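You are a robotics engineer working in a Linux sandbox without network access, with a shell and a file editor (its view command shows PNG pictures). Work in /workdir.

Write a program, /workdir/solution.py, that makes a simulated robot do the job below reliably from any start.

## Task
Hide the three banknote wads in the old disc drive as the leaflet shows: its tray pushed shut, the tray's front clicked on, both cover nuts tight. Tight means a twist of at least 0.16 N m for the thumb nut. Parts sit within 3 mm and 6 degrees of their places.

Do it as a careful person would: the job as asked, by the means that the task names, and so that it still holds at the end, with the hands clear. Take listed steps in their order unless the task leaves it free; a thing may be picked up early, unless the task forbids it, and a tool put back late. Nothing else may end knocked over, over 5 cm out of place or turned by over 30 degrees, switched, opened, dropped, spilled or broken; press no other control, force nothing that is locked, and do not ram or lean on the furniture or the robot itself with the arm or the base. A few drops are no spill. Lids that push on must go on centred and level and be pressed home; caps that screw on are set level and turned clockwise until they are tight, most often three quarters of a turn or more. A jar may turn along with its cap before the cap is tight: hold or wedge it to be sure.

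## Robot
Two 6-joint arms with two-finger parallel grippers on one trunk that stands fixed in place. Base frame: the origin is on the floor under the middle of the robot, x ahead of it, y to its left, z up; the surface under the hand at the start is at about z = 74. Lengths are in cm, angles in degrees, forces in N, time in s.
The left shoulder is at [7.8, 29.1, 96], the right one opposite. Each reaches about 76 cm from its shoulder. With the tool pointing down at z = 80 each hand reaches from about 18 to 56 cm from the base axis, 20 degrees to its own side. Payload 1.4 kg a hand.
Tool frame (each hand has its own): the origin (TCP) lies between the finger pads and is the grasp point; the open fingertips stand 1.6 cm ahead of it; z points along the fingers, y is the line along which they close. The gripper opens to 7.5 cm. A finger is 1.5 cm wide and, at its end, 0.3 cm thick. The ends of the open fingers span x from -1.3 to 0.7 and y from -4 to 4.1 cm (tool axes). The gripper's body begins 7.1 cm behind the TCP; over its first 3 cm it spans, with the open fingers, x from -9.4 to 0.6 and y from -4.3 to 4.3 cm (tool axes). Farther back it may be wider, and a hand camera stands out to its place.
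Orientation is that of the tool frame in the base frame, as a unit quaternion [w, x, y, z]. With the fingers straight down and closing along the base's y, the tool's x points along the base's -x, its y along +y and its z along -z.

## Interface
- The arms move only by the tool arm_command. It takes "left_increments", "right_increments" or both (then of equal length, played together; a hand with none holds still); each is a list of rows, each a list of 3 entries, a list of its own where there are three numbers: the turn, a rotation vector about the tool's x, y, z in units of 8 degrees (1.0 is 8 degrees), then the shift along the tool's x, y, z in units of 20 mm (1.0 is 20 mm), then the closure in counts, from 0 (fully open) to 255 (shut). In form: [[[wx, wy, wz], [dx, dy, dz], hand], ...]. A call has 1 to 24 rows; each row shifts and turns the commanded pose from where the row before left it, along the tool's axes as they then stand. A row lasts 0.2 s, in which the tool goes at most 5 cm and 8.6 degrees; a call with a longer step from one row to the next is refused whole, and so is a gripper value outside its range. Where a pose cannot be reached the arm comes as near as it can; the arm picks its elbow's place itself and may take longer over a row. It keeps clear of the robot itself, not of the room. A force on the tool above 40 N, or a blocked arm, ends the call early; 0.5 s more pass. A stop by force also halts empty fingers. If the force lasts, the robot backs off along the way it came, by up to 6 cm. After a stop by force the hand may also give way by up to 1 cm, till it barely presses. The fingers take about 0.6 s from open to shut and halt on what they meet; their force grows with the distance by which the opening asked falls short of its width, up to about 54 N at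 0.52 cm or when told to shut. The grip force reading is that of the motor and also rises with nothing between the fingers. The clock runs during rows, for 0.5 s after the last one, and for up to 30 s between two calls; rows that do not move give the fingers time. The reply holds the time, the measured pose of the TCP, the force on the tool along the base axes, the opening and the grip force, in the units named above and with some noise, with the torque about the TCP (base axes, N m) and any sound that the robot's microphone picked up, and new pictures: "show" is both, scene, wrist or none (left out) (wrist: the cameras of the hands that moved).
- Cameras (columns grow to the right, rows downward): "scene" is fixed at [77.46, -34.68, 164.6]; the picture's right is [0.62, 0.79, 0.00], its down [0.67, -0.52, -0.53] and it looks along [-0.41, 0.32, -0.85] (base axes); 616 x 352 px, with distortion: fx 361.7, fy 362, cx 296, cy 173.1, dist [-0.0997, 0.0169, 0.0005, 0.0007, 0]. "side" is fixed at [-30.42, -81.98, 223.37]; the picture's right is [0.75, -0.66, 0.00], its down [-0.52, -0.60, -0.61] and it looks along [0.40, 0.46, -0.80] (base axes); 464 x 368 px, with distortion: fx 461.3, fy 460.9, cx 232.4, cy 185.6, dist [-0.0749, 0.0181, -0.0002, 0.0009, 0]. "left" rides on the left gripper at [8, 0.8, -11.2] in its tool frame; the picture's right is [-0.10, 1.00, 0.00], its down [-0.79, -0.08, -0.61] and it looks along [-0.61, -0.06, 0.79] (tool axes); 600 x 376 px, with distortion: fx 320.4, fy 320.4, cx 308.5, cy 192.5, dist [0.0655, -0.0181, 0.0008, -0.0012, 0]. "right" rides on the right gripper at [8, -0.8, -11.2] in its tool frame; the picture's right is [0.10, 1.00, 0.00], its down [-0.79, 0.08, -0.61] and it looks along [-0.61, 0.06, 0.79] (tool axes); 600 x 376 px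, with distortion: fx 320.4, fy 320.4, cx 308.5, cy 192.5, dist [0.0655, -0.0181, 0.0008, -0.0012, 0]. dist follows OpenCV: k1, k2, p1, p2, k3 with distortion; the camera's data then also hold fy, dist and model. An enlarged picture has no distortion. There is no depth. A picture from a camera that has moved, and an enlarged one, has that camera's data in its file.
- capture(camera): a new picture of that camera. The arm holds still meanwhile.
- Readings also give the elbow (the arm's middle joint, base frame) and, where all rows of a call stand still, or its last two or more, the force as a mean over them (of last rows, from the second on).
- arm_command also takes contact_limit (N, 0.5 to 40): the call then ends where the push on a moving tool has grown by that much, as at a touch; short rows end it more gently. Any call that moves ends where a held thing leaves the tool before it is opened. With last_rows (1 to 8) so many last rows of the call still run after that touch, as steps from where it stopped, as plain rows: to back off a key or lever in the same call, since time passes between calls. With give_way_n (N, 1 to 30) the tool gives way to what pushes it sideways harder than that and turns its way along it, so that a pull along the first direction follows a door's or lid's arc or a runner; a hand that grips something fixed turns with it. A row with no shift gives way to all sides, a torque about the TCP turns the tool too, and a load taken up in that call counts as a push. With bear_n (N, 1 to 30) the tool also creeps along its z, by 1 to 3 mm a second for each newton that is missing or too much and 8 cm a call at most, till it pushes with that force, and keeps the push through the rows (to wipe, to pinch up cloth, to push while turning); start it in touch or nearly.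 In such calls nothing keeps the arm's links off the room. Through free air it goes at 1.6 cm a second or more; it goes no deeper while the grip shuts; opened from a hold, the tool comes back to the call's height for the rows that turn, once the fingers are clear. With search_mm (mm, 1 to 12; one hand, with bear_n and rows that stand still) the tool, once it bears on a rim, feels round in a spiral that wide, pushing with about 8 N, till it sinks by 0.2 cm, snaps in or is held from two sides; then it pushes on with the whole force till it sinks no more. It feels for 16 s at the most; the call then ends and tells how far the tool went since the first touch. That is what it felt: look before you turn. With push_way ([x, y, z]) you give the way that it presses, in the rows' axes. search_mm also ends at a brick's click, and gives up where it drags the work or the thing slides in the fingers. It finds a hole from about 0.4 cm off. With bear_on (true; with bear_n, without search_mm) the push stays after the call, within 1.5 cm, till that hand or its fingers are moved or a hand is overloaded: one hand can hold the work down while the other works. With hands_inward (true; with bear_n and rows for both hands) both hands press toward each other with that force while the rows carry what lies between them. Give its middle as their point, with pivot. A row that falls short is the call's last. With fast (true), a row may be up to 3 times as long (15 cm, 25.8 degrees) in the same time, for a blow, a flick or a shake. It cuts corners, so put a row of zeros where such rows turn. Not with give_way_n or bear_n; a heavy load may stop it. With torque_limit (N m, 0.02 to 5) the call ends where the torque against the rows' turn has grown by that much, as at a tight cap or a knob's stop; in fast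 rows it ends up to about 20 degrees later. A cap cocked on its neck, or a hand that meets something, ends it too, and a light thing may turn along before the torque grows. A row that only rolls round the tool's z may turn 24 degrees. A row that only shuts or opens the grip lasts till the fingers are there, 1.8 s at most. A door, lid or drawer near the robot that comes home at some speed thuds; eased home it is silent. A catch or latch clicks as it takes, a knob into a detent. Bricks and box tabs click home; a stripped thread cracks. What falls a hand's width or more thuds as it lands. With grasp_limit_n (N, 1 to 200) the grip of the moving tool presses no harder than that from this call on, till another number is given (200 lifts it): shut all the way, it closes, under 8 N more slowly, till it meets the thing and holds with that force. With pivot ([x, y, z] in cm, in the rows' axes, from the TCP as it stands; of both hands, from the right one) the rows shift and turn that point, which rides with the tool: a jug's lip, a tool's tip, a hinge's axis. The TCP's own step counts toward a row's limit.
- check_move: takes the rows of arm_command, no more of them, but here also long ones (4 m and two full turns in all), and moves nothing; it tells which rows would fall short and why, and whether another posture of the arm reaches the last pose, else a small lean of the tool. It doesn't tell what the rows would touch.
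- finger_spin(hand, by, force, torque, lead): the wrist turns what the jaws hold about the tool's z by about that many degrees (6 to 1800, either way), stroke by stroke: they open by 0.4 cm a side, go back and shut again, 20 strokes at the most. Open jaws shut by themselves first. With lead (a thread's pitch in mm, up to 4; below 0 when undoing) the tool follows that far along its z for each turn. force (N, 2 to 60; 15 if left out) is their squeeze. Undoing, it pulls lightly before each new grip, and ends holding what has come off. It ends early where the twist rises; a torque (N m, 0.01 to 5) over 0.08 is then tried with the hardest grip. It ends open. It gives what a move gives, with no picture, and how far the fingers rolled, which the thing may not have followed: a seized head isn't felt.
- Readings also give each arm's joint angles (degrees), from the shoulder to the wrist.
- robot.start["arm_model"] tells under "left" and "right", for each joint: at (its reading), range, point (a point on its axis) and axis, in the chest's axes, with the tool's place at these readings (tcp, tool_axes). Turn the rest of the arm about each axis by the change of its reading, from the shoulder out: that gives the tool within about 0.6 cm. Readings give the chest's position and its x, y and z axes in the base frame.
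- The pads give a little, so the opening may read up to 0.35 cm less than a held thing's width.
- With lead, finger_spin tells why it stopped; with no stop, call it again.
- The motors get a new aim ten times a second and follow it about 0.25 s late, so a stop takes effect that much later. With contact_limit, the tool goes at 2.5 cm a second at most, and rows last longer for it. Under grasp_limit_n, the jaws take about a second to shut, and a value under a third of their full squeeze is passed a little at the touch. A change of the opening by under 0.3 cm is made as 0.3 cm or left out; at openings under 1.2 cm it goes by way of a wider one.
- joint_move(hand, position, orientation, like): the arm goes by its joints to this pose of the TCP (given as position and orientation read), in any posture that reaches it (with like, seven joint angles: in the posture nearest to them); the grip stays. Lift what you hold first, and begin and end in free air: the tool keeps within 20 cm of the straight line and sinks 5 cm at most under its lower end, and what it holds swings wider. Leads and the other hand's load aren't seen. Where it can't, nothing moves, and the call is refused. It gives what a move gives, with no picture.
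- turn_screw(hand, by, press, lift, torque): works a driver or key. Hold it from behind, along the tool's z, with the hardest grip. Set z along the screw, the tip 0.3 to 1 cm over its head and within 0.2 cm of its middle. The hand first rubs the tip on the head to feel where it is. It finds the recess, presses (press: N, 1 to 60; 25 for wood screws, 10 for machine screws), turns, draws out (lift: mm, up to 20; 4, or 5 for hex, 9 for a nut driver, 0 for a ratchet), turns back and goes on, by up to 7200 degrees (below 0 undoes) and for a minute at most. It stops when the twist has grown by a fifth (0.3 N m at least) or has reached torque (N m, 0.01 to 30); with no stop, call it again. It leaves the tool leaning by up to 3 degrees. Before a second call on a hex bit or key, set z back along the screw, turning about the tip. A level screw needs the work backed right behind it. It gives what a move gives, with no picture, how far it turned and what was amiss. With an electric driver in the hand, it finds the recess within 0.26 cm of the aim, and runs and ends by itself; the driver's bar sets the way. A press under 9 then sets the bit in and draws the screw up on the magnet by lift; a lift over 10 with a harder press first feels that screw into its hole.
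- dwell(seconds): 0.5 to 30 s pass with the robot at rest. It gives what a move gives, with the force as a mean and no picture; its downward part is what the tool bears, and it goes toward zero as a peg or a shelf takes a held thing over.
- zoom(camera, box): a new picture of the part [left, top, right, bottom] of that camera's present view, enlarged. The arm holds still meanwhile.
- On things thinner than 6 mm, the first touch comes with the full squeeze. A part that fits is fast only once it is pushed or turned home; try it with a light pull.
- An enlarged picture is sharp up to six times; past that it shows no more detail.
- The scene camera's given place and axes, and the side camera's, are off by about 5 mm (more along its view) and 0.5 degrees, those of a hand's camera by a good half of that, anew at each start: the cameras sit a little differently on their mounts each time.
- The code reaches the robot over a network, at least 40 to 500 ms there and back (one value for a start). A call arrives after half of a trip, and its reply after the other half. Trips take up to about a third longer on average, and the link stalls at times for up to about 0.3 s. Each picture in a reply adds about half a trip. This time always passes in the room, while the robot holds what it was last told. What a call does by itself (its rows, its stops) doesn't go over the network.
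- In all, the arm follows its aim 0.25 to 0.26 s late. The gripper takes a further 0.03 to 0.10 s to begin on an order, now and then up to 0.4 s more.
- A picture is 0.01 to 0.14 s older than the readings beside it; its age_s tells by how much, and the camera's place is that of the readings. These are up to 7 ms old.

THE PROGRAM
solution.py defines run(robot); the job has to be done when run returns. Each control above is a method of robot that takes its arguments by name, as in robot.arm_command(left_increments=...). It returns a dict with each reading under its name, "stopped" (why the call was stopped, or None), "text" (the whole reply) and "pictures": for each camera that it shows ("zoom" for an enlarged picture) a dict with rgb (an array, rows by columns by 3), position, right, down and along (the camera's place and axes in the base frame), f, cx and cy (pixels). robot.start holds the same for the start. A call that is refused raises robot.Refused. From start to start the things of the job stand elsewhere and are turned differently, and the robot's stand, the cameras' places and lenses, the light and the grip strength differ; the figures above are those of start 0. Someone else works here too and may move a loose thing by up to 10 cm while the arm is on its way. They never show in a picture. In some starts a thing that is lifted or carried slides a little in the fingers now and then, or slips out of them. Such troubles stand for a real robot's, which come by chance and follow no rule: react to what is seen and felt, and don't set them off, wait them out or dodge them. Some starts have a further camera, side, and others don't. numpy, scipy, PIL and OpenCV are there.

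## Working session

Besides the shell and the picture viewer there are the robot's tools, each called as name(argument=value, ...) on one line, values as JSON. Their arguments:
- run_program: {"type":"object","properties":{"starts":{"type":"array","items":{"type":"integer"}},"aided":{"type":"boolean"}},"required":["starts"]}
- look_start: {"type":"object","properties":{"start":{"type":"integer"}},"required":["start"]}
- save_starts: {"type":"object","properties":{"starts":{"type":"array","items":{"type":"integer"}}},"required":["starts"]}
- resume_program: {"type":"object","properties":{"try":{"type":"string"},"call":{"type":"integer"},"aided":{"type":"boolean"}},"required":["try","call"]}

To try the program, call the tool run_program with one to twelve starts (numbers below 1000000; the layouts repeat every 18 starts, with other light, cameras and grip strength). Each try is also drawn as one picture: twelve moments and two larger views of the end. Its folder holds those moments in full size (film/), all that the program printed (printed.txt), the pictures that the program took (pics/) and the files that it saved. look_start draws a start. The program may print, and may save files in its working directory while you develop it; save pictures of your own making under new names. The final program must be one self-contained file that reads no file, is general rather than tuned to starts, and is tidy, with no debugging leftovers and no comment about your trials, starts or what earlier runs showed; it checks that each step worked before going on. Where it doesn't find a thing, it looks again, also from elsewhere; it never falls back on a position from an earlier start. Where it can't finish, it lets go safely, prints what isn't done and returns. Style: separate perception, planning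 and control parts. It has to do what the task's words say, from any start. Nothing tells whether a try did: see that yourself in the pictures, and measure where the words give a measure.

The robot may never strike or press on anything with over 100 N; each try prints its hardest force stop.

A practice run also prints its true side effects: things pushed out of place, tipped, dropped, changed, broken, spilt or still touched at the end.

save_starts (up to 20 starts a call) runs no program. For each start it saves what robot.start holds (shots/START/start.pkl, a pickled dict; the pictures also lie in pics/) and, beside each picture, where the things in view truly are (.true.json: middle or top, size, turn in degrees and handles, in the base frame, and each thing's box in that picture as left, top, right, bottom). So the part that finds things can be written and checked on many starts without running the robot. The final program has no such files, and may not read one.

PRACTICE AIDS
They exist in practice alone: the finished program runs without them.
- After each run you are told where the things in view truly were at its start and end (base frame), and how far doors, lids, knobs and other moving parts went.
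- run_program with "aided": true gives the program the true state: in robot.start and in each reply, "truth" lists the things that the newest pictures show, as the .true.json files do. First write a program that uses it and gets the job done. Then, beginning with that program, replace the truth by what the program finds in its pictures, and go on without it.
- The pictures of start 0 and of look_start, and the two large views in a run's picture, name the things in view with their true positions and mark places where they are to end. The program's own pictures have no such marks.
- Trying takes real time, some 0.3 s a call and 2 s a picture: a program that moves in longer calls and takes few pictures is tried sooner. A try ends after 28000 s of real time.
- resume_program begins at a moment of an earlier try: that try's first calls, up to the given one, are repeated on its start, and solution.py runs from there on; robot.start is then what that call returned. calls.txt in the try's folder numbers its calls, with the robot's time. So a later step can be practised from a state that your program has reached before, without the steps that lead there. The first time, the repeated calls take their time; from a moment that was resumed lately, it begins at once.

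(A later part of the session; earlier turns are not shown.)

```bash
cd /workdir && sed -n 1,520p src/i_job.py
```

```text
# ======================================================================================================================
# The job
# ======================================================================================================================

class Unfinished(Exception):
    """A step could not be done."""


class Job:
    PARKING = np.array([0.0, -20, 90, 78, 90, 0])
    BOARD_MIDDLE, BOARD_REACH = (-3.5, -3), (20, 42)

    def __init__(self, robot):
        pictures = robot.start["pictures"]
        self.robot, self.scene = robot, Scene(make_parts())
        self.world, _ = locate_board(pictures["scene"], self.scene)
        self.arms = [Arm(robot, name, self.world) for name in ("left", "right")]
        self.eyes = {arm: Eye(arm, other, self.scene, pictures[arm.name]) for arm, other in (self.arms, self.arms[::-1])}
        self.planner = Planner(self.arms, self.scene)
        self.parked = set()
        for arm, eye in self.eyes.items():
            eye.look(pictures[arm.name])

    def steps(self):
        first, second, card, slim, front, cover, near_nut, far_nut = self.scene.parts
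        return [("finding the parts", self.survey),
                ("first thick wad into its pocket", lambda: self.seat(first)),
                ("second thick wad into its pocket", lambda: self.seat(second)),
                ("circuit card onto its posts", lambda: self.seat(card)),
                ("tray pushed shut", self.shut_tray),
                ("slim wad into the tray", lambda: self.seat(slim)),
                ("tray front clicked on", lambda: self.click_on(front)),
                ("cover on", lambda: self.seat(cover)),
                ("first nut tight", lambda: self.screw_on(near_nut)),
                ("second nut tight", lambda: self.screw_on(far_nut))]

    def persist(self, step):
        """Does a step, taking it up again after each mishap."""
        for attempt in range(14):
            try:
                if attempt:
                    self.regroup()
                return step()
            except Mishap as mishap:
                print(f"Starting over: {mishap}")
        raise Unfinished("it went wrong again and again")

    def regroup(self):
        """Lifts the hands clear after a mishap and makes sure of where the board is."""
        for arm in self.arms:
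            part = self.load(arm)
            if part and self.has_left(part):
                arm.open(part.grasp.wide)
                part.pose, part.grasp, part.missed = arm.tool @ part.pose, None, True
            elif part is None and arm.closure == 255 and arm.opening > 0.5:
                arm.open(arm.opening + 1)
            if arm not in self.parked:
                arm.glide(raised(arm.tool, max(0.0, 11 - arm.tool[2, 3])))
                if not self.eyes[arm].look(arm.picture()):
                    self.get_bearings()

    def get_bearings(self):
        for arm in self.arms:
            self.park(arm)
        world, match = locate_board(self.robot.capture(camera="scene")["pictures"]["scene"], self.scene)
        world = world if match > 0.4 else self.world
        for arm in self.arms:
            arm.filter.follow_board(inverse(self.world) @ world, 0.8, 1.0)
            self.eyes[arm].look(arm.picture())
        self.world = world

    # Moving and looking

    def look(self, arm):
        part = self.load(arm)
        if part and self.has_left(part):
            raise Mishap(f"the {part.name} has left the fingers")
        if not self.eyes[arm].look(arm.picture()):
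            raise Mishap("the drive is not seen where it should be")
        return self.eyes[arm].view

    def load(self, arm):
        return next((part for part in self.scene.parts if part.holder is arm), None)

    @staticmethod
    def has_left(part):
        return "left the tool" in (part.holder.reply["stopped"] or "") or part.holder.opening < part.grasp.width - 0.6

    def park(self, arm):
        if arm not in self.parked:
            arm.follow(self.planner.route(arm, arm.filter.tool(self.PARKING), self.load(arm)))
            self.parked.add(arm)

    def travel(self, arm, target, alone=True):
        """Takes an arm to a pose over the board, by default with the other one out of its way."""
        for other in self.arms:
            if other is not arm and alone:
                self.park(other)
        self.parked.discard(arm)
        arm.follow(self.planner.route(arm, target, self.load(arm)))

    def view_from(self, points, eye, arms=None):
        """Looks at these points from eye with whichever hand suits. Returns the view, or None."""
        arm, tool = self.planner.viewpoint(points, np.array(eye, float), arms)
        if arm is None:
            return None
        self.travel(arm, tool, alone=arms is None)
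        if arm.closure:
            arm.open(WIDEST)
        return self.look(arm)

    def view_round(self, x, y, distance, arms=None):
        """Looks at the board round a place."""
        for back in (0.4, 0.7, 1.0):
            eye = (x, y, 0) + unit(np.array([-back, 0, 1])) * distance
            view = self.view_from(grid((x - distance / 6, x + distance / 6), (y - distance / 2, y + distance / 2), [0]), eye, arms)
            if view is not None:
                return [view]
        return []

    def survey(self):
        first, second, card, slim, front, cover, *nuts = self.scene.parts
        views = [eye.view for eye in self.eyes.values() if eye.match >= 0.4]
        for x, last in ((-12, False), (2, False), (-9, True)):
            for arm, y in zip(self.arms, (19, -22)):
                views += self.view_round(x, y, 36, [arm])
            for part in (cover, card, first, second, slim, front, *nuts):
                if part.pose is None:
                    find(views, part, self.scene, self.BOARD_MIDDLE, self.BOARD_REACH, wary=not last)
            views, missing = [], [part.name for part in self.scene.parts if part.pose is None]
            if not missing:
                break
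        else:
            raise Unfinished("not found: " + ", ".join(missing))
        sort_wads(first, second, slim)
        self.scene.stands = [card.stand(), slim.stand()]

    def spot(self, arm, part):
        """Looks for a lying part where it should be, and then round about. Returns whether it was seen."""
        view = self.look(arm)
        if not part.seen:
            part.missed = not find([view], part, self.scene, part.pose[:2, 3], 12, 5.5)
        return part.seen

    def recover(self, part):
        """Looks round the place where a part last was, and then all over the board."""
        views = []
        for x, y, distance in [(*part.pose[:2, 3], 26), (*part.pose[:2, 3], 34), *grid((-13, 2), (0, 24, -26), [34])]:
            new = self.view_round(x, y, distance)
            if find(new, part, self.scene, (x, y), (14, 21), 5.5):
                return
            views += new
        if not find(views, part, self.scene, self.BOARD_MIDDLE, self.BOARD_REACH, 5.5, wary=False):
            raise Unfinished(f"the {part.name} was lost from sight")

    # Picking and putting

    @staticmethod
    def grip(part, grasp, place):
        """Shuts the fingers on a part that is at this place. Returns whether they have it."""
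        arm = grasp.arm
        in_hand = inverse(arm.tool) @ place
        arm.shut(part.squeeze)
        if not grasp.fits(arm.opening):
            arm.open(grasp.wide)
            return False
        part.pose = shifted(in_hand, (0, -(in_hand @ grasp.tool)[1, 3], 0))
        part.grasp, part.doubt, part.last_view, part.slid = grasp, part.doubt + spread(0.04, 0.8), None, False
        return True

    def pick(self, part, grasp):
        """Takes hold of a part. Returns whether the hand has it."""
        arm, planned = grasp.arm, part.body().corners()

        def still_there():
            shift = abs(part.body().corners() - planned).max() if self.spot(arm, part) else np.inf
            return shift < 0.4 or (shift < 1.5 and grasp.is_free(self.scene, part, part.pose, grasp.wide))

        self.travel(arm, raised(part.pose @ grasp.tool, 6))
        if arm.closure:
            arm.open(WIDEST)
        if not still_there():
            return False
        if not grasp.is_free(self.scene, part, raised(part.pose, 1), WIDEST):
            arm.open(grasp.wide)
        arm.glide(raised(part.pose @ grasp.tool, 2.0))
        if not still_there():
            return False
        arm.open(grasp.wide)
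        arm.settle(raised(part.pose @ grasp.tool, 1.8), 0.15)
        arm.glide(raised(part.pose @ grasp.tool, 0.3), 0.5)
        if not still_there():
            return False
        arm.settle(part.pose @ grasp.tool, 0.09, 2.0)
        if not self.grip(part, grasp, part.pose):
            return False
        arm.glide(raised(arm.tool, 2.5), 0.5)
        self.look(arm)
        return True

    def release(self, part):
        """Opens the fingers and draws them up."""
        arm = part.holder
        arm.relax()
        arm.open(part.grasp.loose)
        part.pose, part.grasp, part.doubt = arm.tool @ part.pose, None, spread(0.15, 1.5)
        arm.glide(raised(arm.tool, 3), 0.5)

    def set_down(self, part, place):
        """Lays a held part on the board."""
        arm = part.holder
        if place is None:
            raise Unfinished(f"there is no place to lay the {part.name} down")
        self.travel(arm, raised(place, 2) @ inverse(part.pose))
        self.look(arm)
        arm.settle(raised(place, 0.8) @ inverse(part.pose), 0.15, part.radius, 3)
        arm.lower(raised(place, -0.15 - 0.4 * part.slid) @ inverse(part.pose), 0, 0.5)
        self.release(part)
        self.spot(arm, part)

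    def fetch(self, part):
        """Gets a part into a hand that can put it in, with stops to change the grasp. Returns its goal."""
        for _ in range(8):
            if part.holder:
                goal = self.planner.goal_in_hand(part)
                if goal is not None:
                    return goal
                self.set_down(part, self.planner.place_aside(part))
            if part.missed:
                self.recover(part)
            if part.shape is FRONT and not self.is_upright(part):
                self.turn_over(part)
                continue
            grasp, place, final = self.planner.transfer(part)
            if grasp is None:
                raise Unfinished(f"no hand can bring the {part.name} to its place")
            if self.pick(part, grasp):
                if not final:
                    self.set_down(part, place)
                elif self.planner.still_suits(part, place):
                    return place
        raise Mishap(f"the {part.name} could not be picked up")

    def line_up(self, part, place, approach):
        """Carries a held part by these offsets from its place and holds it just over it."""
        arm = part.holder

        def tool(offset):
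            if not self.planner.still_suits(part, place):
                raise Mishap(f"the {part.name} has slid in the fingers")
            return shifted(place, offset) @ inverse(part.pose)

        if len(approach) > 1:
            self.travel(arm, raised(tool(approach[0]), 1))
        for offset in approach:
            self.look(arm)
            arm.settle(tool(offset), 0.15, part.radius, 3)
        for _ in range(3):
            self.look(arm)
            if arm.aside(offset_between(arm.tool, tool(approach[-1])), part.radius) < 0.07:
                break
            arm.settle(tool(approach[-1]), 0.06, part.radius)

    def insert(self, part, place, depth):
        """Lowers a held part into its place, if need be a few times. Returns whether it came within depth of it."""
        arm = part.holder
        for attempt in range(10):
            aim = shifted(place, spiral(attempt, 0.06))
            self.line_up(part, aim, part.approach[-1 if attempt else 0:])
            if arm.lower(raised(aim, -0.1) @ inverse(part.pose), part.radius) - 0.1 < depth:
                return True
            arm.glide(raised(arm.tool, 0.6), 0.5)
        return False

    @staticmethod
    def is_seated(part, within=0.28):
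        if part.holder or part.missed or not part.seen:
            return False
        return abs(part.body().corners() - apply(part.goals(yaw_of(part.pose))[0], part.shape.corners)).max() < within

    def seat(self, part):
        for _ in range(4):
            place, arm = self.fetch(part), part.holder
            if self.insert(part, place, 0.17):
                self.release(part)
                self.spot(arm, part)
                if self.is_seated(part):
                    return
            else:
                self.set_down(part, self.planner.place_aside(part))
        raise Unfinished(f"the {part.name} does not sit in its place")

    # The tray and its front

    def shut_tray(self):
        for _ in range(3):
            start, end = (pose((0, y, 2.1)) for y in (-12.3 - self.scene.tray_out, -10.9))
            grasp = self.planner.poke([start, end], (0,))
            arm = grasp.arm
            self.travel(arm, raised(start, 5) @ grasp.tool)
            self.look(arm)
            arm.open(0)
            arm.glide(start @ grasp.tool)
            self.look(arm)
            left = arm.push(end @ grasp.tool, (0, 1, 0), 12)
            arm.relax()
            self.scene.tray_out = max(0.0, left - 0.4)
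            arm.glide(shifted(arm.tool, (0, -1.5, 0)))
            arm.glide(raised(arm.tool, 6))
            arm.open(WIDEST)
            self.scene.tray_out, match = find_tray(self.look(arm), self.scene)
            if match > 0.45 and self.scene.tray_out < 0.2:
                return
        raise Unfinished("the tray does not stay shut")

    def inspect(self, front):
        """Looks at the front from its sides to tell which way up it lies."""
        across, fits = turn(z=wrap(yaw_of(front.pose), 180)) @ (-1, 0, 0), []
        for side in (0.8, -0.8, 1.2, -1.2):
            view = self.view_from(front.body().corners(), front.pose[:3, 3] + unit(across * side + UP) * 22)
            if view is not None:
                front.pose = fit_lengthwise(view, front, self.scene, front.pose).pose
                fits.append(fit_any_way_up(view, front, self.scene, front.pose))
                evidence = np.sum([[body.evidence for body in row] for row in fits], axis=0)
                if np.diff(np.sort(evidence))[-1] > 10 and len(fits) > 1:
                    break
        best = max((row[evidence.argmax()] for row in fits), key=lambda body: body.evidence, default=None)
        if best is None or best.match < 0.55:
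            front.missed = True
            raise Mishap("the tray front is not seen where it was")
        front.pose, front.seen, front.inspected = best.pose, True, True
        front.doubt = front.lying_spread(front.pose, 0.25, 0.05, 0.2, 1.5)

    def is_upright(self, front):
        if not front.inspected:
            self.inspect(front)
        return front.rest_at(front.pose) is UPRIGHT

    def turn_over(self, front):
        """Picks the lying front up and passes it to the other hand, which holds it a quarter turn further round."""
        give, take, place = self.planner.turn_over(front)
        if give is None:
            raise Unfinished("the hands cannot stand the tray front up")
        if not self.pick(front, give) or take is None:
            return
        self.travel(give.arm, place @ inverse(front.pose))
        self.look(give.arm)
        place, arm = give.arm.tool @ front.pose, take.arm
        self.travel(arm, place @ take.tool @ pose((0, 0, -10)), alone=False)
        try:
            arm.open(take.wide + 1)
            for back in (5, 2.2):
                self.look(arm)
                arm.glide(place @ take.tool @ pose((0, 0, -back)))
                place = find_in_air(self.look(arm), front, self.scene, place)
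            arm.glide(place @ take.tool, 0.5)
            arm.settle(place @ take.tool, 0.12, 2, 4)
            front.doubt = spread(0.2, 1.5)
            self.grip(front, take, place)
        finally:
            spare = give if front.grasp is take else take
            spare.arm.open(spare.wide + 1)
            spare.arm.glide(spare.arm.tool @ pose((0, 0, -10)), 0.7)
            self.park(spare.arm)
        self.look(front.holder)

    def set_on_pins(self, front):
        place, arm = self.fetch(front), front.holder
        arm.snapped = False
        if self.insert(front, raised(place, 0.35), 0.15):
            self.release(front)
            self.spot(arm, front)
        else:
            self.set_down(front, self.planner.place_aside(front))

    def press_home(self, front):
        top = raised(pose(front.goal[:3, 3]), 0.76)
        grasp = self.planner.poke([top], (0,))
        arm = grasp.arm
        self.travel(arm, raised(top, 2.5) @ grasp.tool)
        arm.open(0)
        self.look(arm)
        arm.settle(raised(top, 1.0) @ grasp.tool, 0.1, 1)
        arm.push(raised(top, -1) @ grasp.tool, -UP, 33, 0.2)
        arm.relax()
        arm.glide(raised(arm.tool, 4))
        arm.open(WIDEST)
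        front.doubt = spread(0.3, 2)
        self.spot(arm, front)

    def click_on(self, front):
        for _ in range(6):
            if not self.is_seated(front, 0.55):
                self.set_on_pins(front)
            elif any(arm.snapped for arm in self.arms):
                return
            else:
                self.press_home(front)
        raise Unfinished("the tray front does not click on")

    # The nuts

    def try_thread(self, nut, place):
        """Sets the held nut on its stud and turns it a little. Returns whether the thread has taken it."""
        arm, grip = nut.holder, inverse(nut.pose)
        try:
            arm.lower(raised(place, THREAD_LENGTH - 0.1) @ grip, 0, 0.06)
            for angle in np.linspace(0, FIRST_TURN, 8):
                arm.bear(place @ flat_pose(0, 0, 0, angle) @ grip, 0.03, 3)
        except Mishap:
            if self.has_left(nut):
                raise
        return arm.is_tied()

    def start_thread(self, nut):
        for attempt in range(16):
            fresh, place = nut.holder is None, self.fetch(nut)
            place = shifted(place, spiral(attempt, 0.04))
            self.line_up(nut, place, nut.approach[0 if fresh else -1:])
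            if self.try_thread(nut, place):
                self.release(nut)
                nut.pose = raised(nut.goal, THREAD_LENGTH)
                return
            if attempt % 4 == 3 or not nut.seen:
                self.set_down(nut, self.planner.place_aside(nut))
        raise Unfinished("the nut does not take its thread")

    def run_down(self, nut):
        """Turns a nut down its stud, stroke by stroke, and tightens it with the hardest grip."""
        grasp, heading, span = self.planner.stroke(nut)
        if grasp is None:
            raise Unfinished("no hand can turn the nut")
        arm, snug = grasp.arm, False

        def tool(angle, lift=0.0):
            return flat_pose(*nut.pose[:3, 3] + UP * lift, heading - angle) @ grasp.tool

        self.travel(arm, tool(0, 2))
        arm.open(grasp.wide)
        self.look(arm)
        arm.settle(tool(0, 1.6), 0.15, 1, 3)
        arm.glide(tool(0), 0.5)
        for _ in range(int(2 * 360 * THREAD_LENGTH / THREAD_PITCH / span)):
            nut.doubt = nut.doubt + spread(0.05, 0.1)
            self.look(arm)
            arm.settle(tool(0), 0.12, 1, 4)
            arm.shut(60 if snug else 30)
            if not grasp.fits(arm.opening):
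                nut.missed = True
                raise Mishap("the nut is not between the fingers")
            tight = snug and arm.wring(nut.pose[:3, 3], TIGHT + 0.2) > TIGHT + 0.11
            snug = not snug and arm.turn_against([tool(angle, -0.15) for angle in np.linspace(0, span, 24)[1:]], 0.15)
            turned = offset_between(arm.tool, tool(0))[5]
            arm.relax()
            arm.open(grasp.wide)
            if tight:
                return arm.glide(raised(arm.tool, 3), 0.5)
            nut.pose = raised(nut.pose, -THREAD_PITCH * turned / 360)
            arm.follow([tool(angle) for angle in np.linspace(turned, 0, int(abs(turned) / 6.5) + 2)[1:]])
        raise Unfinished("the nut does not come tight")

    def screw_on(self, nut):
        if nut.missed:
            self.recover(nut)
        if nut.holder or np.hypot(*(nut.pose - nut.goal)[:2, 3]) > 0.6:
            self.start_thread(nut)
        self.run_down(nut)

    def clear_hands(self):
        for arm in self.arms:
            part = self.load(arm)
            if part:
                self.set_down(part, self.planner.place_aside(part))
        for arm in self.arms:
            self.park(arm)


def run(robot):
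    job = Job(robot)
    steps_left = job.steps()
    try:
        while steps_left:
            job.persist(steps_left[0][1])
            steps_left.pop(0)
    except (Unfinished, robot.Refused) as trouble:
        print(f"Stopped: {trouble}. Not done: " + "; ".join(name for name, _ in steps_left))
    try:
        job.persist(job.clear_hands)
    except (Unfinished, robot.Refused) as trouble:
        print(f"The hands are not clear: {trouble}")
```

```bash
cd /workdir && cat src/g_plan.py src/a_base.py
```

```text
# ======================================================================================================================
# Planning
# ======================================================================================================================

COMFORT = np.array([10, 10, 35, 8, 10, 12, 8])
PITCHES, COVER_PITCHES = np.arange(-10, 51, 5), np.arange(-20, 46, 5)
FIRST_TURN, TIGHT = -48, 0.16


def front_holds(rest, places):
    """Holds from above on the tray front as it lies in this way, at these places along it."""
    width, _, height = np.ptp(apply(rest, FRONT.corners), axis=0)
    return [(inverse(rest) @ flat_pose(0, y, height - 0.76, yaw), width) for y in places for yaw in (90, 270)]


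def make_parts():
    """The loose parts in the leaflet's order."""
    def holds(height, widths, step=90):
        return [(flat_pose(0, 0, height, yaw), widths[yaw // 90 % len(widths)]) for yaw in range(0, 360, step)]

    on_stand = (pose((0, 0, STAND_HEIGHT)),)
    on_handle = [(flat_pose(0, y, 1.6, yaw), 1.82) for y in (0, -2.6, 2.6) for yaw in (90, 270)]
    return [*(Part("thick wad", THICK_WAD, pose((0, y, 0.26)), holds(0.2, (5.08, 6.48)), 15, [(0, 0, 2.2), (0, 0, 0.85)])
              for y in POCKETS),
            Part("circuit card", CARD, pose((0, -0.6, 1.5)), holds(0.35, (2.8,), 30), 25,
                 [(0, 0.3, 2.8), (0, 0.25, 1.0), (0, 0, 0.95)], on_stand),
            Part("slim wad", SLIM_WAD, pose((0, TRAY_MIDDLE, 3.05)), holds(0.12, (5.08, 6.48)), 15,
                 [(0, 0, 2.0), (0, 0, 0.6)], on_stand),
            Part("tray front", FRONT, flat_pose(0, -10.66, 3.44, -90), front_holds(UPRIGHT, (0,)), 25,
                 [(0, -0.4, 2.3), (0, -0.25, 0.8), (0, 0, 0.75)], (UPRIGHT, FACE_UP, FACE_DOWN, UPSIDE_DOWN), 360),
            Part("cover", COVER, pose((0, 0.12, 3.0)), on_handle, 50, [(-6, 0, 3.2), (0, 0, 3.0), (0, 0, 1.5)], symmetry=360),
            *(Part("thumb nut", NUT, pose((x, y, 4.4)), holds(0.35, (2.3,), 30), 60, [(0, 0, 2.2), (0, 0, 1.25)], symmetry=0)
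              for x, y in STUDS)]


def pitched(pitch):
    """The tool leaning by pitch toward +x, with the pads' middle over the origin and its lowest point at height 0."""
    R = turn(y=-pitch) @ DOWN
    lowest = (finger_points(0, 1, FINGER_SECTIONS[:1, 0]) @ R.T)[:, 2].min()
    return pose((-(R @ PAD_MIDDLE)[0], 0, -lowest), R)


def strain(arm, tools):
    """A cost for each tool pose that grows toward the arm's limits, the trunk, the other arm and barred postures."""
    shape, tools = np.shape(tools)[:-2], np.reshape(tools, (-1, 4, 4))
    joints = arm.filter.joints(tools)
    room = np.c_[arm.kinematics.room(joints), 3 * room_from_trunk(arm.kinematics.forward(joints))]
    cost = (np.maximum(0, 1 - room / COMFORT) ** 2).sum(-1) * 4 + np.where(room.min(-1) < 2, np.inf, 0)
    cost += sum(5 * np.exp(-((joints - posture) ** 2).sum(-1) / 25 ** 2) for posture in arm.barred)
    across = -np.sign(arm.kinematics.points[0, 1]) * apply(inverse(arm.filter.base), tools[:, :3, 3])[:, 1]
    return (cost + (np.maximum(0, across - 8) / 6) ** 2).reshape(shape)


class Grasp:
    """A way for one arm to hold a part: the tool's pose in the part and the width between the pads."""

    def __init__(self, arm, frame, width, pitch):
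        self.arm, self.frame, self.width, self.pitch = arm, frame, width, pitch
        self.tool = frame @ pitched(pitch)
        self.cost = (pitch / 28) ** 2 + 0.3 * (width > 6) + 0.3 * abs(frame[1, 3])
        self.wide, self.loose = min(WIDEST, width + 1.5), min(WIDEST, width + 0.8)

    def fits(self, opening):
        return abs(opening + 0.1 - self.width) < 0.4

    def is_free(self, scene, part, place, opening):
        """Whether the gripper has room with the part at this place; its tips may come near the floor."""
        points = apply(place @ self.tool, gripper_points(opening))
        low = points[:, 2] < points[:, 2].min() + 0.7
        return scene.clearance(points[low], part) > -0.05 and scene.clearance(points[~low], part) > 0.25

    def gets_round(self, scene, part, place):
        """Whether the fingers have room to go round the part at this place, if need be opened less wide."""
        if not self.is_free(scene, part, place, self.wide):
            self.wide = self.loose
        return self.is_free(scene, part, place, self.wide)


class Planner:
    """Chooses grasps, resting places, viewpoints and routes."""

    def __init__(self, arms, scene):
        self.arms, self.scene = arms, scene

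    def grasps(self, holds, pitches=PITCHES):
        return [Grasp(arm, frame, width, pitch) for arm in self.arms for frame, width in holds for pitch in pitches]

    def grasps_on(self, part):
        return self.grasps(part.holds, COVER_PITCHES if part.shape is COVER else PITCHES)

    def costs(self, grasps, places):
        """What each grasp costs with the part at each of these places."""
        costs = np.tile([grasp.cost for grasp in grasps], (len(places), 1))
        for arm in self.arms:
            own = [k for k, grasp in enumerate(grasps) if grasp.arm is arm]
            tools = np.array(places)[:, None] @ np.array([grasps[k].tool for k in own]).reshape(-1, 4, 4)
            costs[:, own] += strain(arm, tools) + np.where(np.isinf(strain(arm, raised(tools, 6))), np.inf, 0)
        return costs

    def leg(self, part, grasps, start, ends, lift=0.0, twist=0.0, onward=0.0):
        """The cheapest way to carry a part from start to one of ends in one grasp: cost, grasp and end.

        The fingers let go lift above the end, after a twist about the vertical. A held part needs no start.
        onward is what each end costs afterwards.
        """
        stations = [ends, np.array(ends) @ flat_pose(0, 0, 0, twist)] + [[start]] * (start is not None)
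        costs = sum(self.costs(grasps, places) for places in stations) / 2 + np.reshape(onward, (-1, 1))
        for end, k in zip(*np.unravel_index(np.argsort(costs, axis=None), costs.shape)):
            grasp = grasps[k]
            if np.isinf(costs[end, k]):
                break
            if ((start is None or grasp.gets_round(self.scene, part, start))
                    and grasp.is_free(self.scene, part, raised(ends[end], lift), grasp.loose)):
                return costs[end, k], grasp, ends[end]
        return np.inf, None, None

    def bare_places(self, part, yaws):
        """Places on the board where the part could lie with room round it."""
        margin, step = (1.2, 1) if part.shape is COVER else (2.0, 2)
        cells = grid(np.arange(-30.0, 30), np.arange(-55.0, 55))
        bare = (abs(self.scene.surface(cells, part)) < 0.05).reshape(60, 110)
        half = abs(part.shape.corners).max(0)
        footprint = grid(*(np.linspace(-r, r, int(2 * r) + 2) for r in half[:2] + margin), [0])
        places = []
        for x, y, yaw in grid(np.arange(-15.0, 9, step), np.arange(-39.0, 34, step), yaws):
            row, column = np.round(apply(flat_pose(x + 30, y + 55, 0, yaw), footprint)[:, :2]).astype(int).T
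            if bare[row.clip(0, 59), column.clip(0, 109)].all():
                places.append(flat_pose(x, y, 0, yaw))
        return places

    def transfer(self, part):
        """The next carry toward a part's goal: a grasp, and the goal or a place on the board to change the grasp."""
        grasps, goals = self.grasps_on(part), part.goals(yaw_of(part.pose))
        ending = self.ending(part)
        cost, grasp, place = self.leg(part, grasps, part.pose, goals, *ending)
        if cost > 3:
            rest = pose((0, 0, -part.shape.corners[:, 2].min()))
            stops = [stop @ rest for stop in self.bare_places(part, range(0, 360, 30) if part.symmetry else (0,))]
            there = self.costs(grasps, stops) / 2 if stops else np.zeros((0, len(grasps)))
            totals = 2 + ((there + self.costs(grasps, [part.pose]) / 2).min(1)
                          + (there + self.costs(grasps, goals).min(0)).min(1))
            for k in np.argsort(totals)[:8]:
                if totals[k] < cost:
                    first, second = self.leg(part, grasps, part.pose, [stops[k]]), self.leg(part, grasps, stops[k], goals, *ending)
                    if first[1] is not None and second[0] + 1 < cost:
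                        return first[1], stops[k], False
        return grasp, place, True

    @staticmethod
    def still_suits(part, place):
        """Whether a held part, as it has come to sit in the fingers, can still be put at this place."""
        meant, actual = strain(part.holder, raised(place, 1) @ np.array([part.grasp.tool, inverse(part.pose)]))
        return actual < meant + 0.8 and not part.is_unsure()

    def goal_in_hand(self, part):
        """The goal that a held part can be taken to in its present grasp, or None."""
        goals = [goal for goal in part.goals(yaw_of(part.holder.tool @ part.pose)) if self.still_suits(part, goal)]
        if tilt_of(part.grasp.frame) > 45 or not goals:
            return None
        cost, _, goal = self.leg(part, [part.grasp], None, goals, *self.ending(part))
        return goal if cost < 10 else None

    def place_aside(self, part):
        """A place on the board where a held part can be laid down."""
        rest = pose(R=part.rest_at(inverse(part.grasp.frame))[:3, :3])
        rest = raised(rest, -apply(rest, part.shape.corners)[:, 2].min())
        places = [place @ rest for place in self.bare_places(part, range(0, 360, 30))]
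        if not places:
            return None
        grasps = self.grasps_on(part)
        onward = (self.costs(grasps, places) / 2 + self.costs(grasps, part.goals()).min(0)).min(1)
        return self.leg(part, [part.grasp], None, places, onward=np.minimum(onward, 8))[2]

    @staticmethod
    def ending(part):
        return 0.4 * (part.shape is FRONT), FIRST_TURN * (part.shape is NUT)

    def poke(self, places, headings):
        """The best way to touch these places, one after the other, with shut fingers."""
        grasps = self.grasps([(flat_pose(0, 0, 0, heading), 0.0) for heading in headings])
        return grasps[self.costs(grasps, places).sum(0).argmin()]

    def turn_over(self, front):
        """How to give the lying front a quarter turn: two hands' grasps, and its place in the air as it changes hands.

        Where it lies too awkwardly for that, only a grasp to lay it elsewhere is returned.
        """
        def costs(grasps):
            tools = in_base[:, None] @ np.array([grasp.tool for grasp in grasps])
            outward = -tools[..., 1, 2] * [np.sign(grasp.arm.kinematics.points[0, 1]) for grasp in grasps]
            return np.where((outward > 0.35) & (tools[..., 2, 2] < -0.45), self.costs(grasps, places), np.inf)

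        rest, pitches = front.rest_at(front.pose), np.arange(-10, 31, 10)
        gives = [grasp for grasp in self.grasps(front_holds(rest, (-5.3, 5.3)), pitches)
                 if grasp.gets_round(self.scene, front, front.pose)]
        takes = self.grasps(front_holds(FACE_UP if rest is UPSIDE_DOWN else UPRIGHT, (0,)), pitches)
        in_base = np.array([flat_pose(x, y, 87, yaw) @ pose(R=turn(y=tilt) @ rest[:3, :3]) for x, y, yaw, tilt
                            in grid((28, 34, 40), (-6, 0, 6), np.arange(0, 360, 15), (-52, -38, 38, 52))])
        places = self.arms[0].filter.base @ in_base
        if gives:
            totals = (costs(gives) + self.costs(gives, [front.pose]))[:, :, None] + costs(takes)[:, None]
            for row, k, m in zip(*np.unravel_index(np.argsort(totals, axis=None)[:3000], totals.shape)):
                if np.isfinite(totals[row, k, m]) and self.can_meet((gives[k], takes[m]), places[row]):
                    return gives[k], takes[m], places[row]
        grasps = self.grasps(front_holds(rest, (0, -2.7, 2.7, -5.3, 5.3)))
        return self.leg(front, grasps, front.pose, [raised(front.pose, 5)])[1], None, None

    def can_meet(self, grasps, place):
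        """Whether two hands have room to come at a part in this place, and to draw back from it."""
        first, second = (apply(place @ grasp.tool, gripper_points(grasp.wide + 1)) for grasp in grasps)
        return (grasps[0].arm is not grasps[1].arm and np.linalg.norm(first[:, None] - second, axis=2).min() > 2
                and all(strain(grasp.arm, place @ grasp.tool @ pose((0, 0, -10))) < 4 for grasp in grasps)
                and self.scene.clearance(np.vstack([first, second])) > 1.9)

    def stroke(self, nut):
        """A grasp on a nut that stands on its stud, the heading to start from and how far to turn in one go."""
        grasps, headings = self.grasps(nut.holds[:1]), np.arange(180, -181, -10)
        places = [nut.goal @ flat_pose(0, 0, 0, heading) for heading in headings]
        costs = self.costs(grasps, places)
        for row, k in zip(*np.nonzero(np.isfinite(costs))):
            if not grasps[k].is_free(self.scene, nut, places[row], grasps[k].wide):
                costs[row, k] = np.inf
        cost, first, count, k = min((costs[first:first + count + 1, k].max() + 20 / count, first, count, k)
                                    for first in range(len(headings) - 3) for k in range(len(grasps))
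                                    for count in range(3, min(16, len(headings) - first)))
        return (grasps[k], headings[first], 10 * count) if np.isfinite(cost) else (None, None, None)

    def viewpoint(self, points, eye, arms=None):
        """An arm and a tool pose with its camera at eye, from which these points are seen clear of the fingers."""
        angles = grid(np.arange(-165, 180, 15), np.arange(-20, 51, 7), (-24, -12, 0, 12, 24))
        tools = np.array([pose(eye, turn(z=yaw) @ turn(y=-pitch) @ turn(x=roll) @ DOWN) @ pose(-CAMERA_PLACE)
                          for yaw, pitch, roll in angles])
        x, y, z = np.moveaxis((np.array(points) - eye) @ tools[:, :3, :3], -1, 0)
        ahead, aside = np.degrees(np.arctan2(-x, z)), np.degrees(np.arctan2(y, np.hypot(x, z)))
        hidden = (np.maximum(0, abs(ahead - 21) - 9) / 3) ** 2 + (np.maximum(0, abs(aside) - 28) / 4) ** 2
        costs = hidden.mean(1) + ((angles[:, 1:] / 35) ** 2).sum(1)
        options = [(cost, arm, tool) for arm in arms or self.arms for cost, tool in zip(costs + strain(arm, tools), tools)]
        for cost, arm, tool in sorted(options, key=lambda option: option[0]):
            if cost < 15 and self.scene.clearance(apply(tool, gripper_points(WIDEST))) > 1.5:
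                return arm, tool
        return None, None

    def route(self, arm, target, load=None):
        """Tool poses to target that keep the gripper and its load above all that stands between."""
        points = gripper_points(arm.opening)
        if load is not None:
            points = np.vstack([points, load.body().corners()])
        start = arm.tool
        sweep = np.vstack([apply(tool, points)[:, :2] for tool in (start, target)])
        height = max(body.corners()[:, 2].max() for body in self.scene.near(sweep, 4, load) + [Body(BOARD)]) + 1.5

        def clear(tool):
            return raised(tool, max(0.0, height - apply(tool, points)[:, 2].min()))

        for _ in range(5):
            first, last = arm.filter.joints(np.array([clear(start), clear(target)]))
            across = [clear(arm.filter.tool(joints)) for joints in np.linspace(first, last, int(abs(last - first).max() / 4) + 2)]
            if room_from_trunk(arm.kinematics.forward(arm.filter.joints(np.array(across)))).min() > 0.6:
                break
            height += 2.5
        return line(start, across[0]) + across[1:] + line(across[-1], target)
"""Hides three banknote wads in an old disc drive and closes it up, step by step as the leaflet shows.

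Parts of this file: geometry, models, perception, planning, control, the job.
Lengths are in cm and angles in degrees. The world frame has its origin on the parts board under the middle of
the drive; y runs from the tray to the studs and z points up.
"""
import itertools

import cv2
import numpy as np
from scipy.spatial import ConvexHull
from scipy.spatial.transform import Rotation


# ======================================================================================================================
# Geometry
# ======================================================================================================================

UP = np.array([0.0, 0.0, 1.0])
DOWN = np.diag([-1.0, 1.0, -1.0])
SIDES = (-1, 1)
CORNERS = list(itertools.product(SIDES, SIDES))


def turn(x=0.0, y=0.0, z=0.0):
    return cv2.Rodrigues(np.radians([x, y, z]).astype(float))[0]


def turn_vector(R):
    return np.degrees(Rotation.from_matrix(R).as_rotvec())


def pose(p=(0, 0, 0), R=None):
    T = np.eye(4)
    T[:3, 3] = p
    if R is not None:
        T[:3, :3] = R
    return T


def flat_pose(x, y, z, yaw=0.0):
    return pose((x, y, z), turn(z=yaw))


def inverse(T):
    return pose(-T[:3, :3].T @ T[:3, 3], T[:3, :3].T)


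def apply(T, points):
    return np.asarray(points, float) @ T[:3, :3].T + T[:3, 3]


def moved(T, twist):
    """T after a small shift and turn along its own axes."""
    return T @ pose(twist[:3], turn(*twist[3:]))


def twist_between(A, B):
    D = inverse(A) @ B
    return np.r_[D[:3, 3], turn_vector(D[:3, :3])]


def shifted(T, by):
    return pose(by) @ T


def raised(T, by):
    return shifted(T, UP * by)


def offset_between(A, B):
    """Shift and turn from A to B along the world's axes."""
    return np.r_[B[:3, 3] - A[:3, 3], turn_vector(B[:3, :3] @ A[:3, :3].T)]


def line(A, B, stride=1.5):
    """Poses on the straight way from A to B, without A."""
    twist = twist_between(A, B)
    count = int(max(np.linalg.norm(twist[:3]), np.linalg.norm(twist[3:]) / 3) / stride) + 1
    return [moved(A, twist * (k + 1) / count) for k in range(count)]


def unit(v):
    return v / np.maximum(np.linalg.norm(v, axis=-1, keepdims=True), 1e-9)


def wrap(angle, period=360.0):
    return (angle + period / 2) % period - period / 2


def yaw_of(T):
    """Heading of a thing, taken from its y axis."""
    return np.degrees(np.arctan2(-T[0, 1], T[1, 1]))


def tilt_of(T):
    return np.degrees(np.arccos(np.clip(T[2, 2], -1, 1)))


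def spread(shift, angle):
    """Covariance of a twist with these standard deviations."""
    return np.diag(np.r_[np.broadcast_to(shift, 3), np.broadcast_to(angle, 3)] ** 2.0)


def adjoint(T):
    """Maps a twist along the axes of T to the same motion along the axes of T's parent."""
    A = np.zeros((6, 6))
    A[:3, :3] = A[3:, 3:] = T[:3, :3]
    A[:3, 3:] = np.radians(np.cross(T[:3, 3], T[:3, :3].T).T)
    return A


def grid(*axes):
    return np.stack(np.meshgrid(*axes, indexing="ij"), -1).reshape(-1, len(axes))


def spiral(number, pitch):
    """The level offset for a try with this number; the tries fill a growing disc evenly."""
    return turn(z=137.5 * number) @ (pitch * np.sqrt(number), 0, 0)


def steps(reach, step):
    count = int(np.ceil(reach / step))
    return np.arange(-count, count + 1) * step
```

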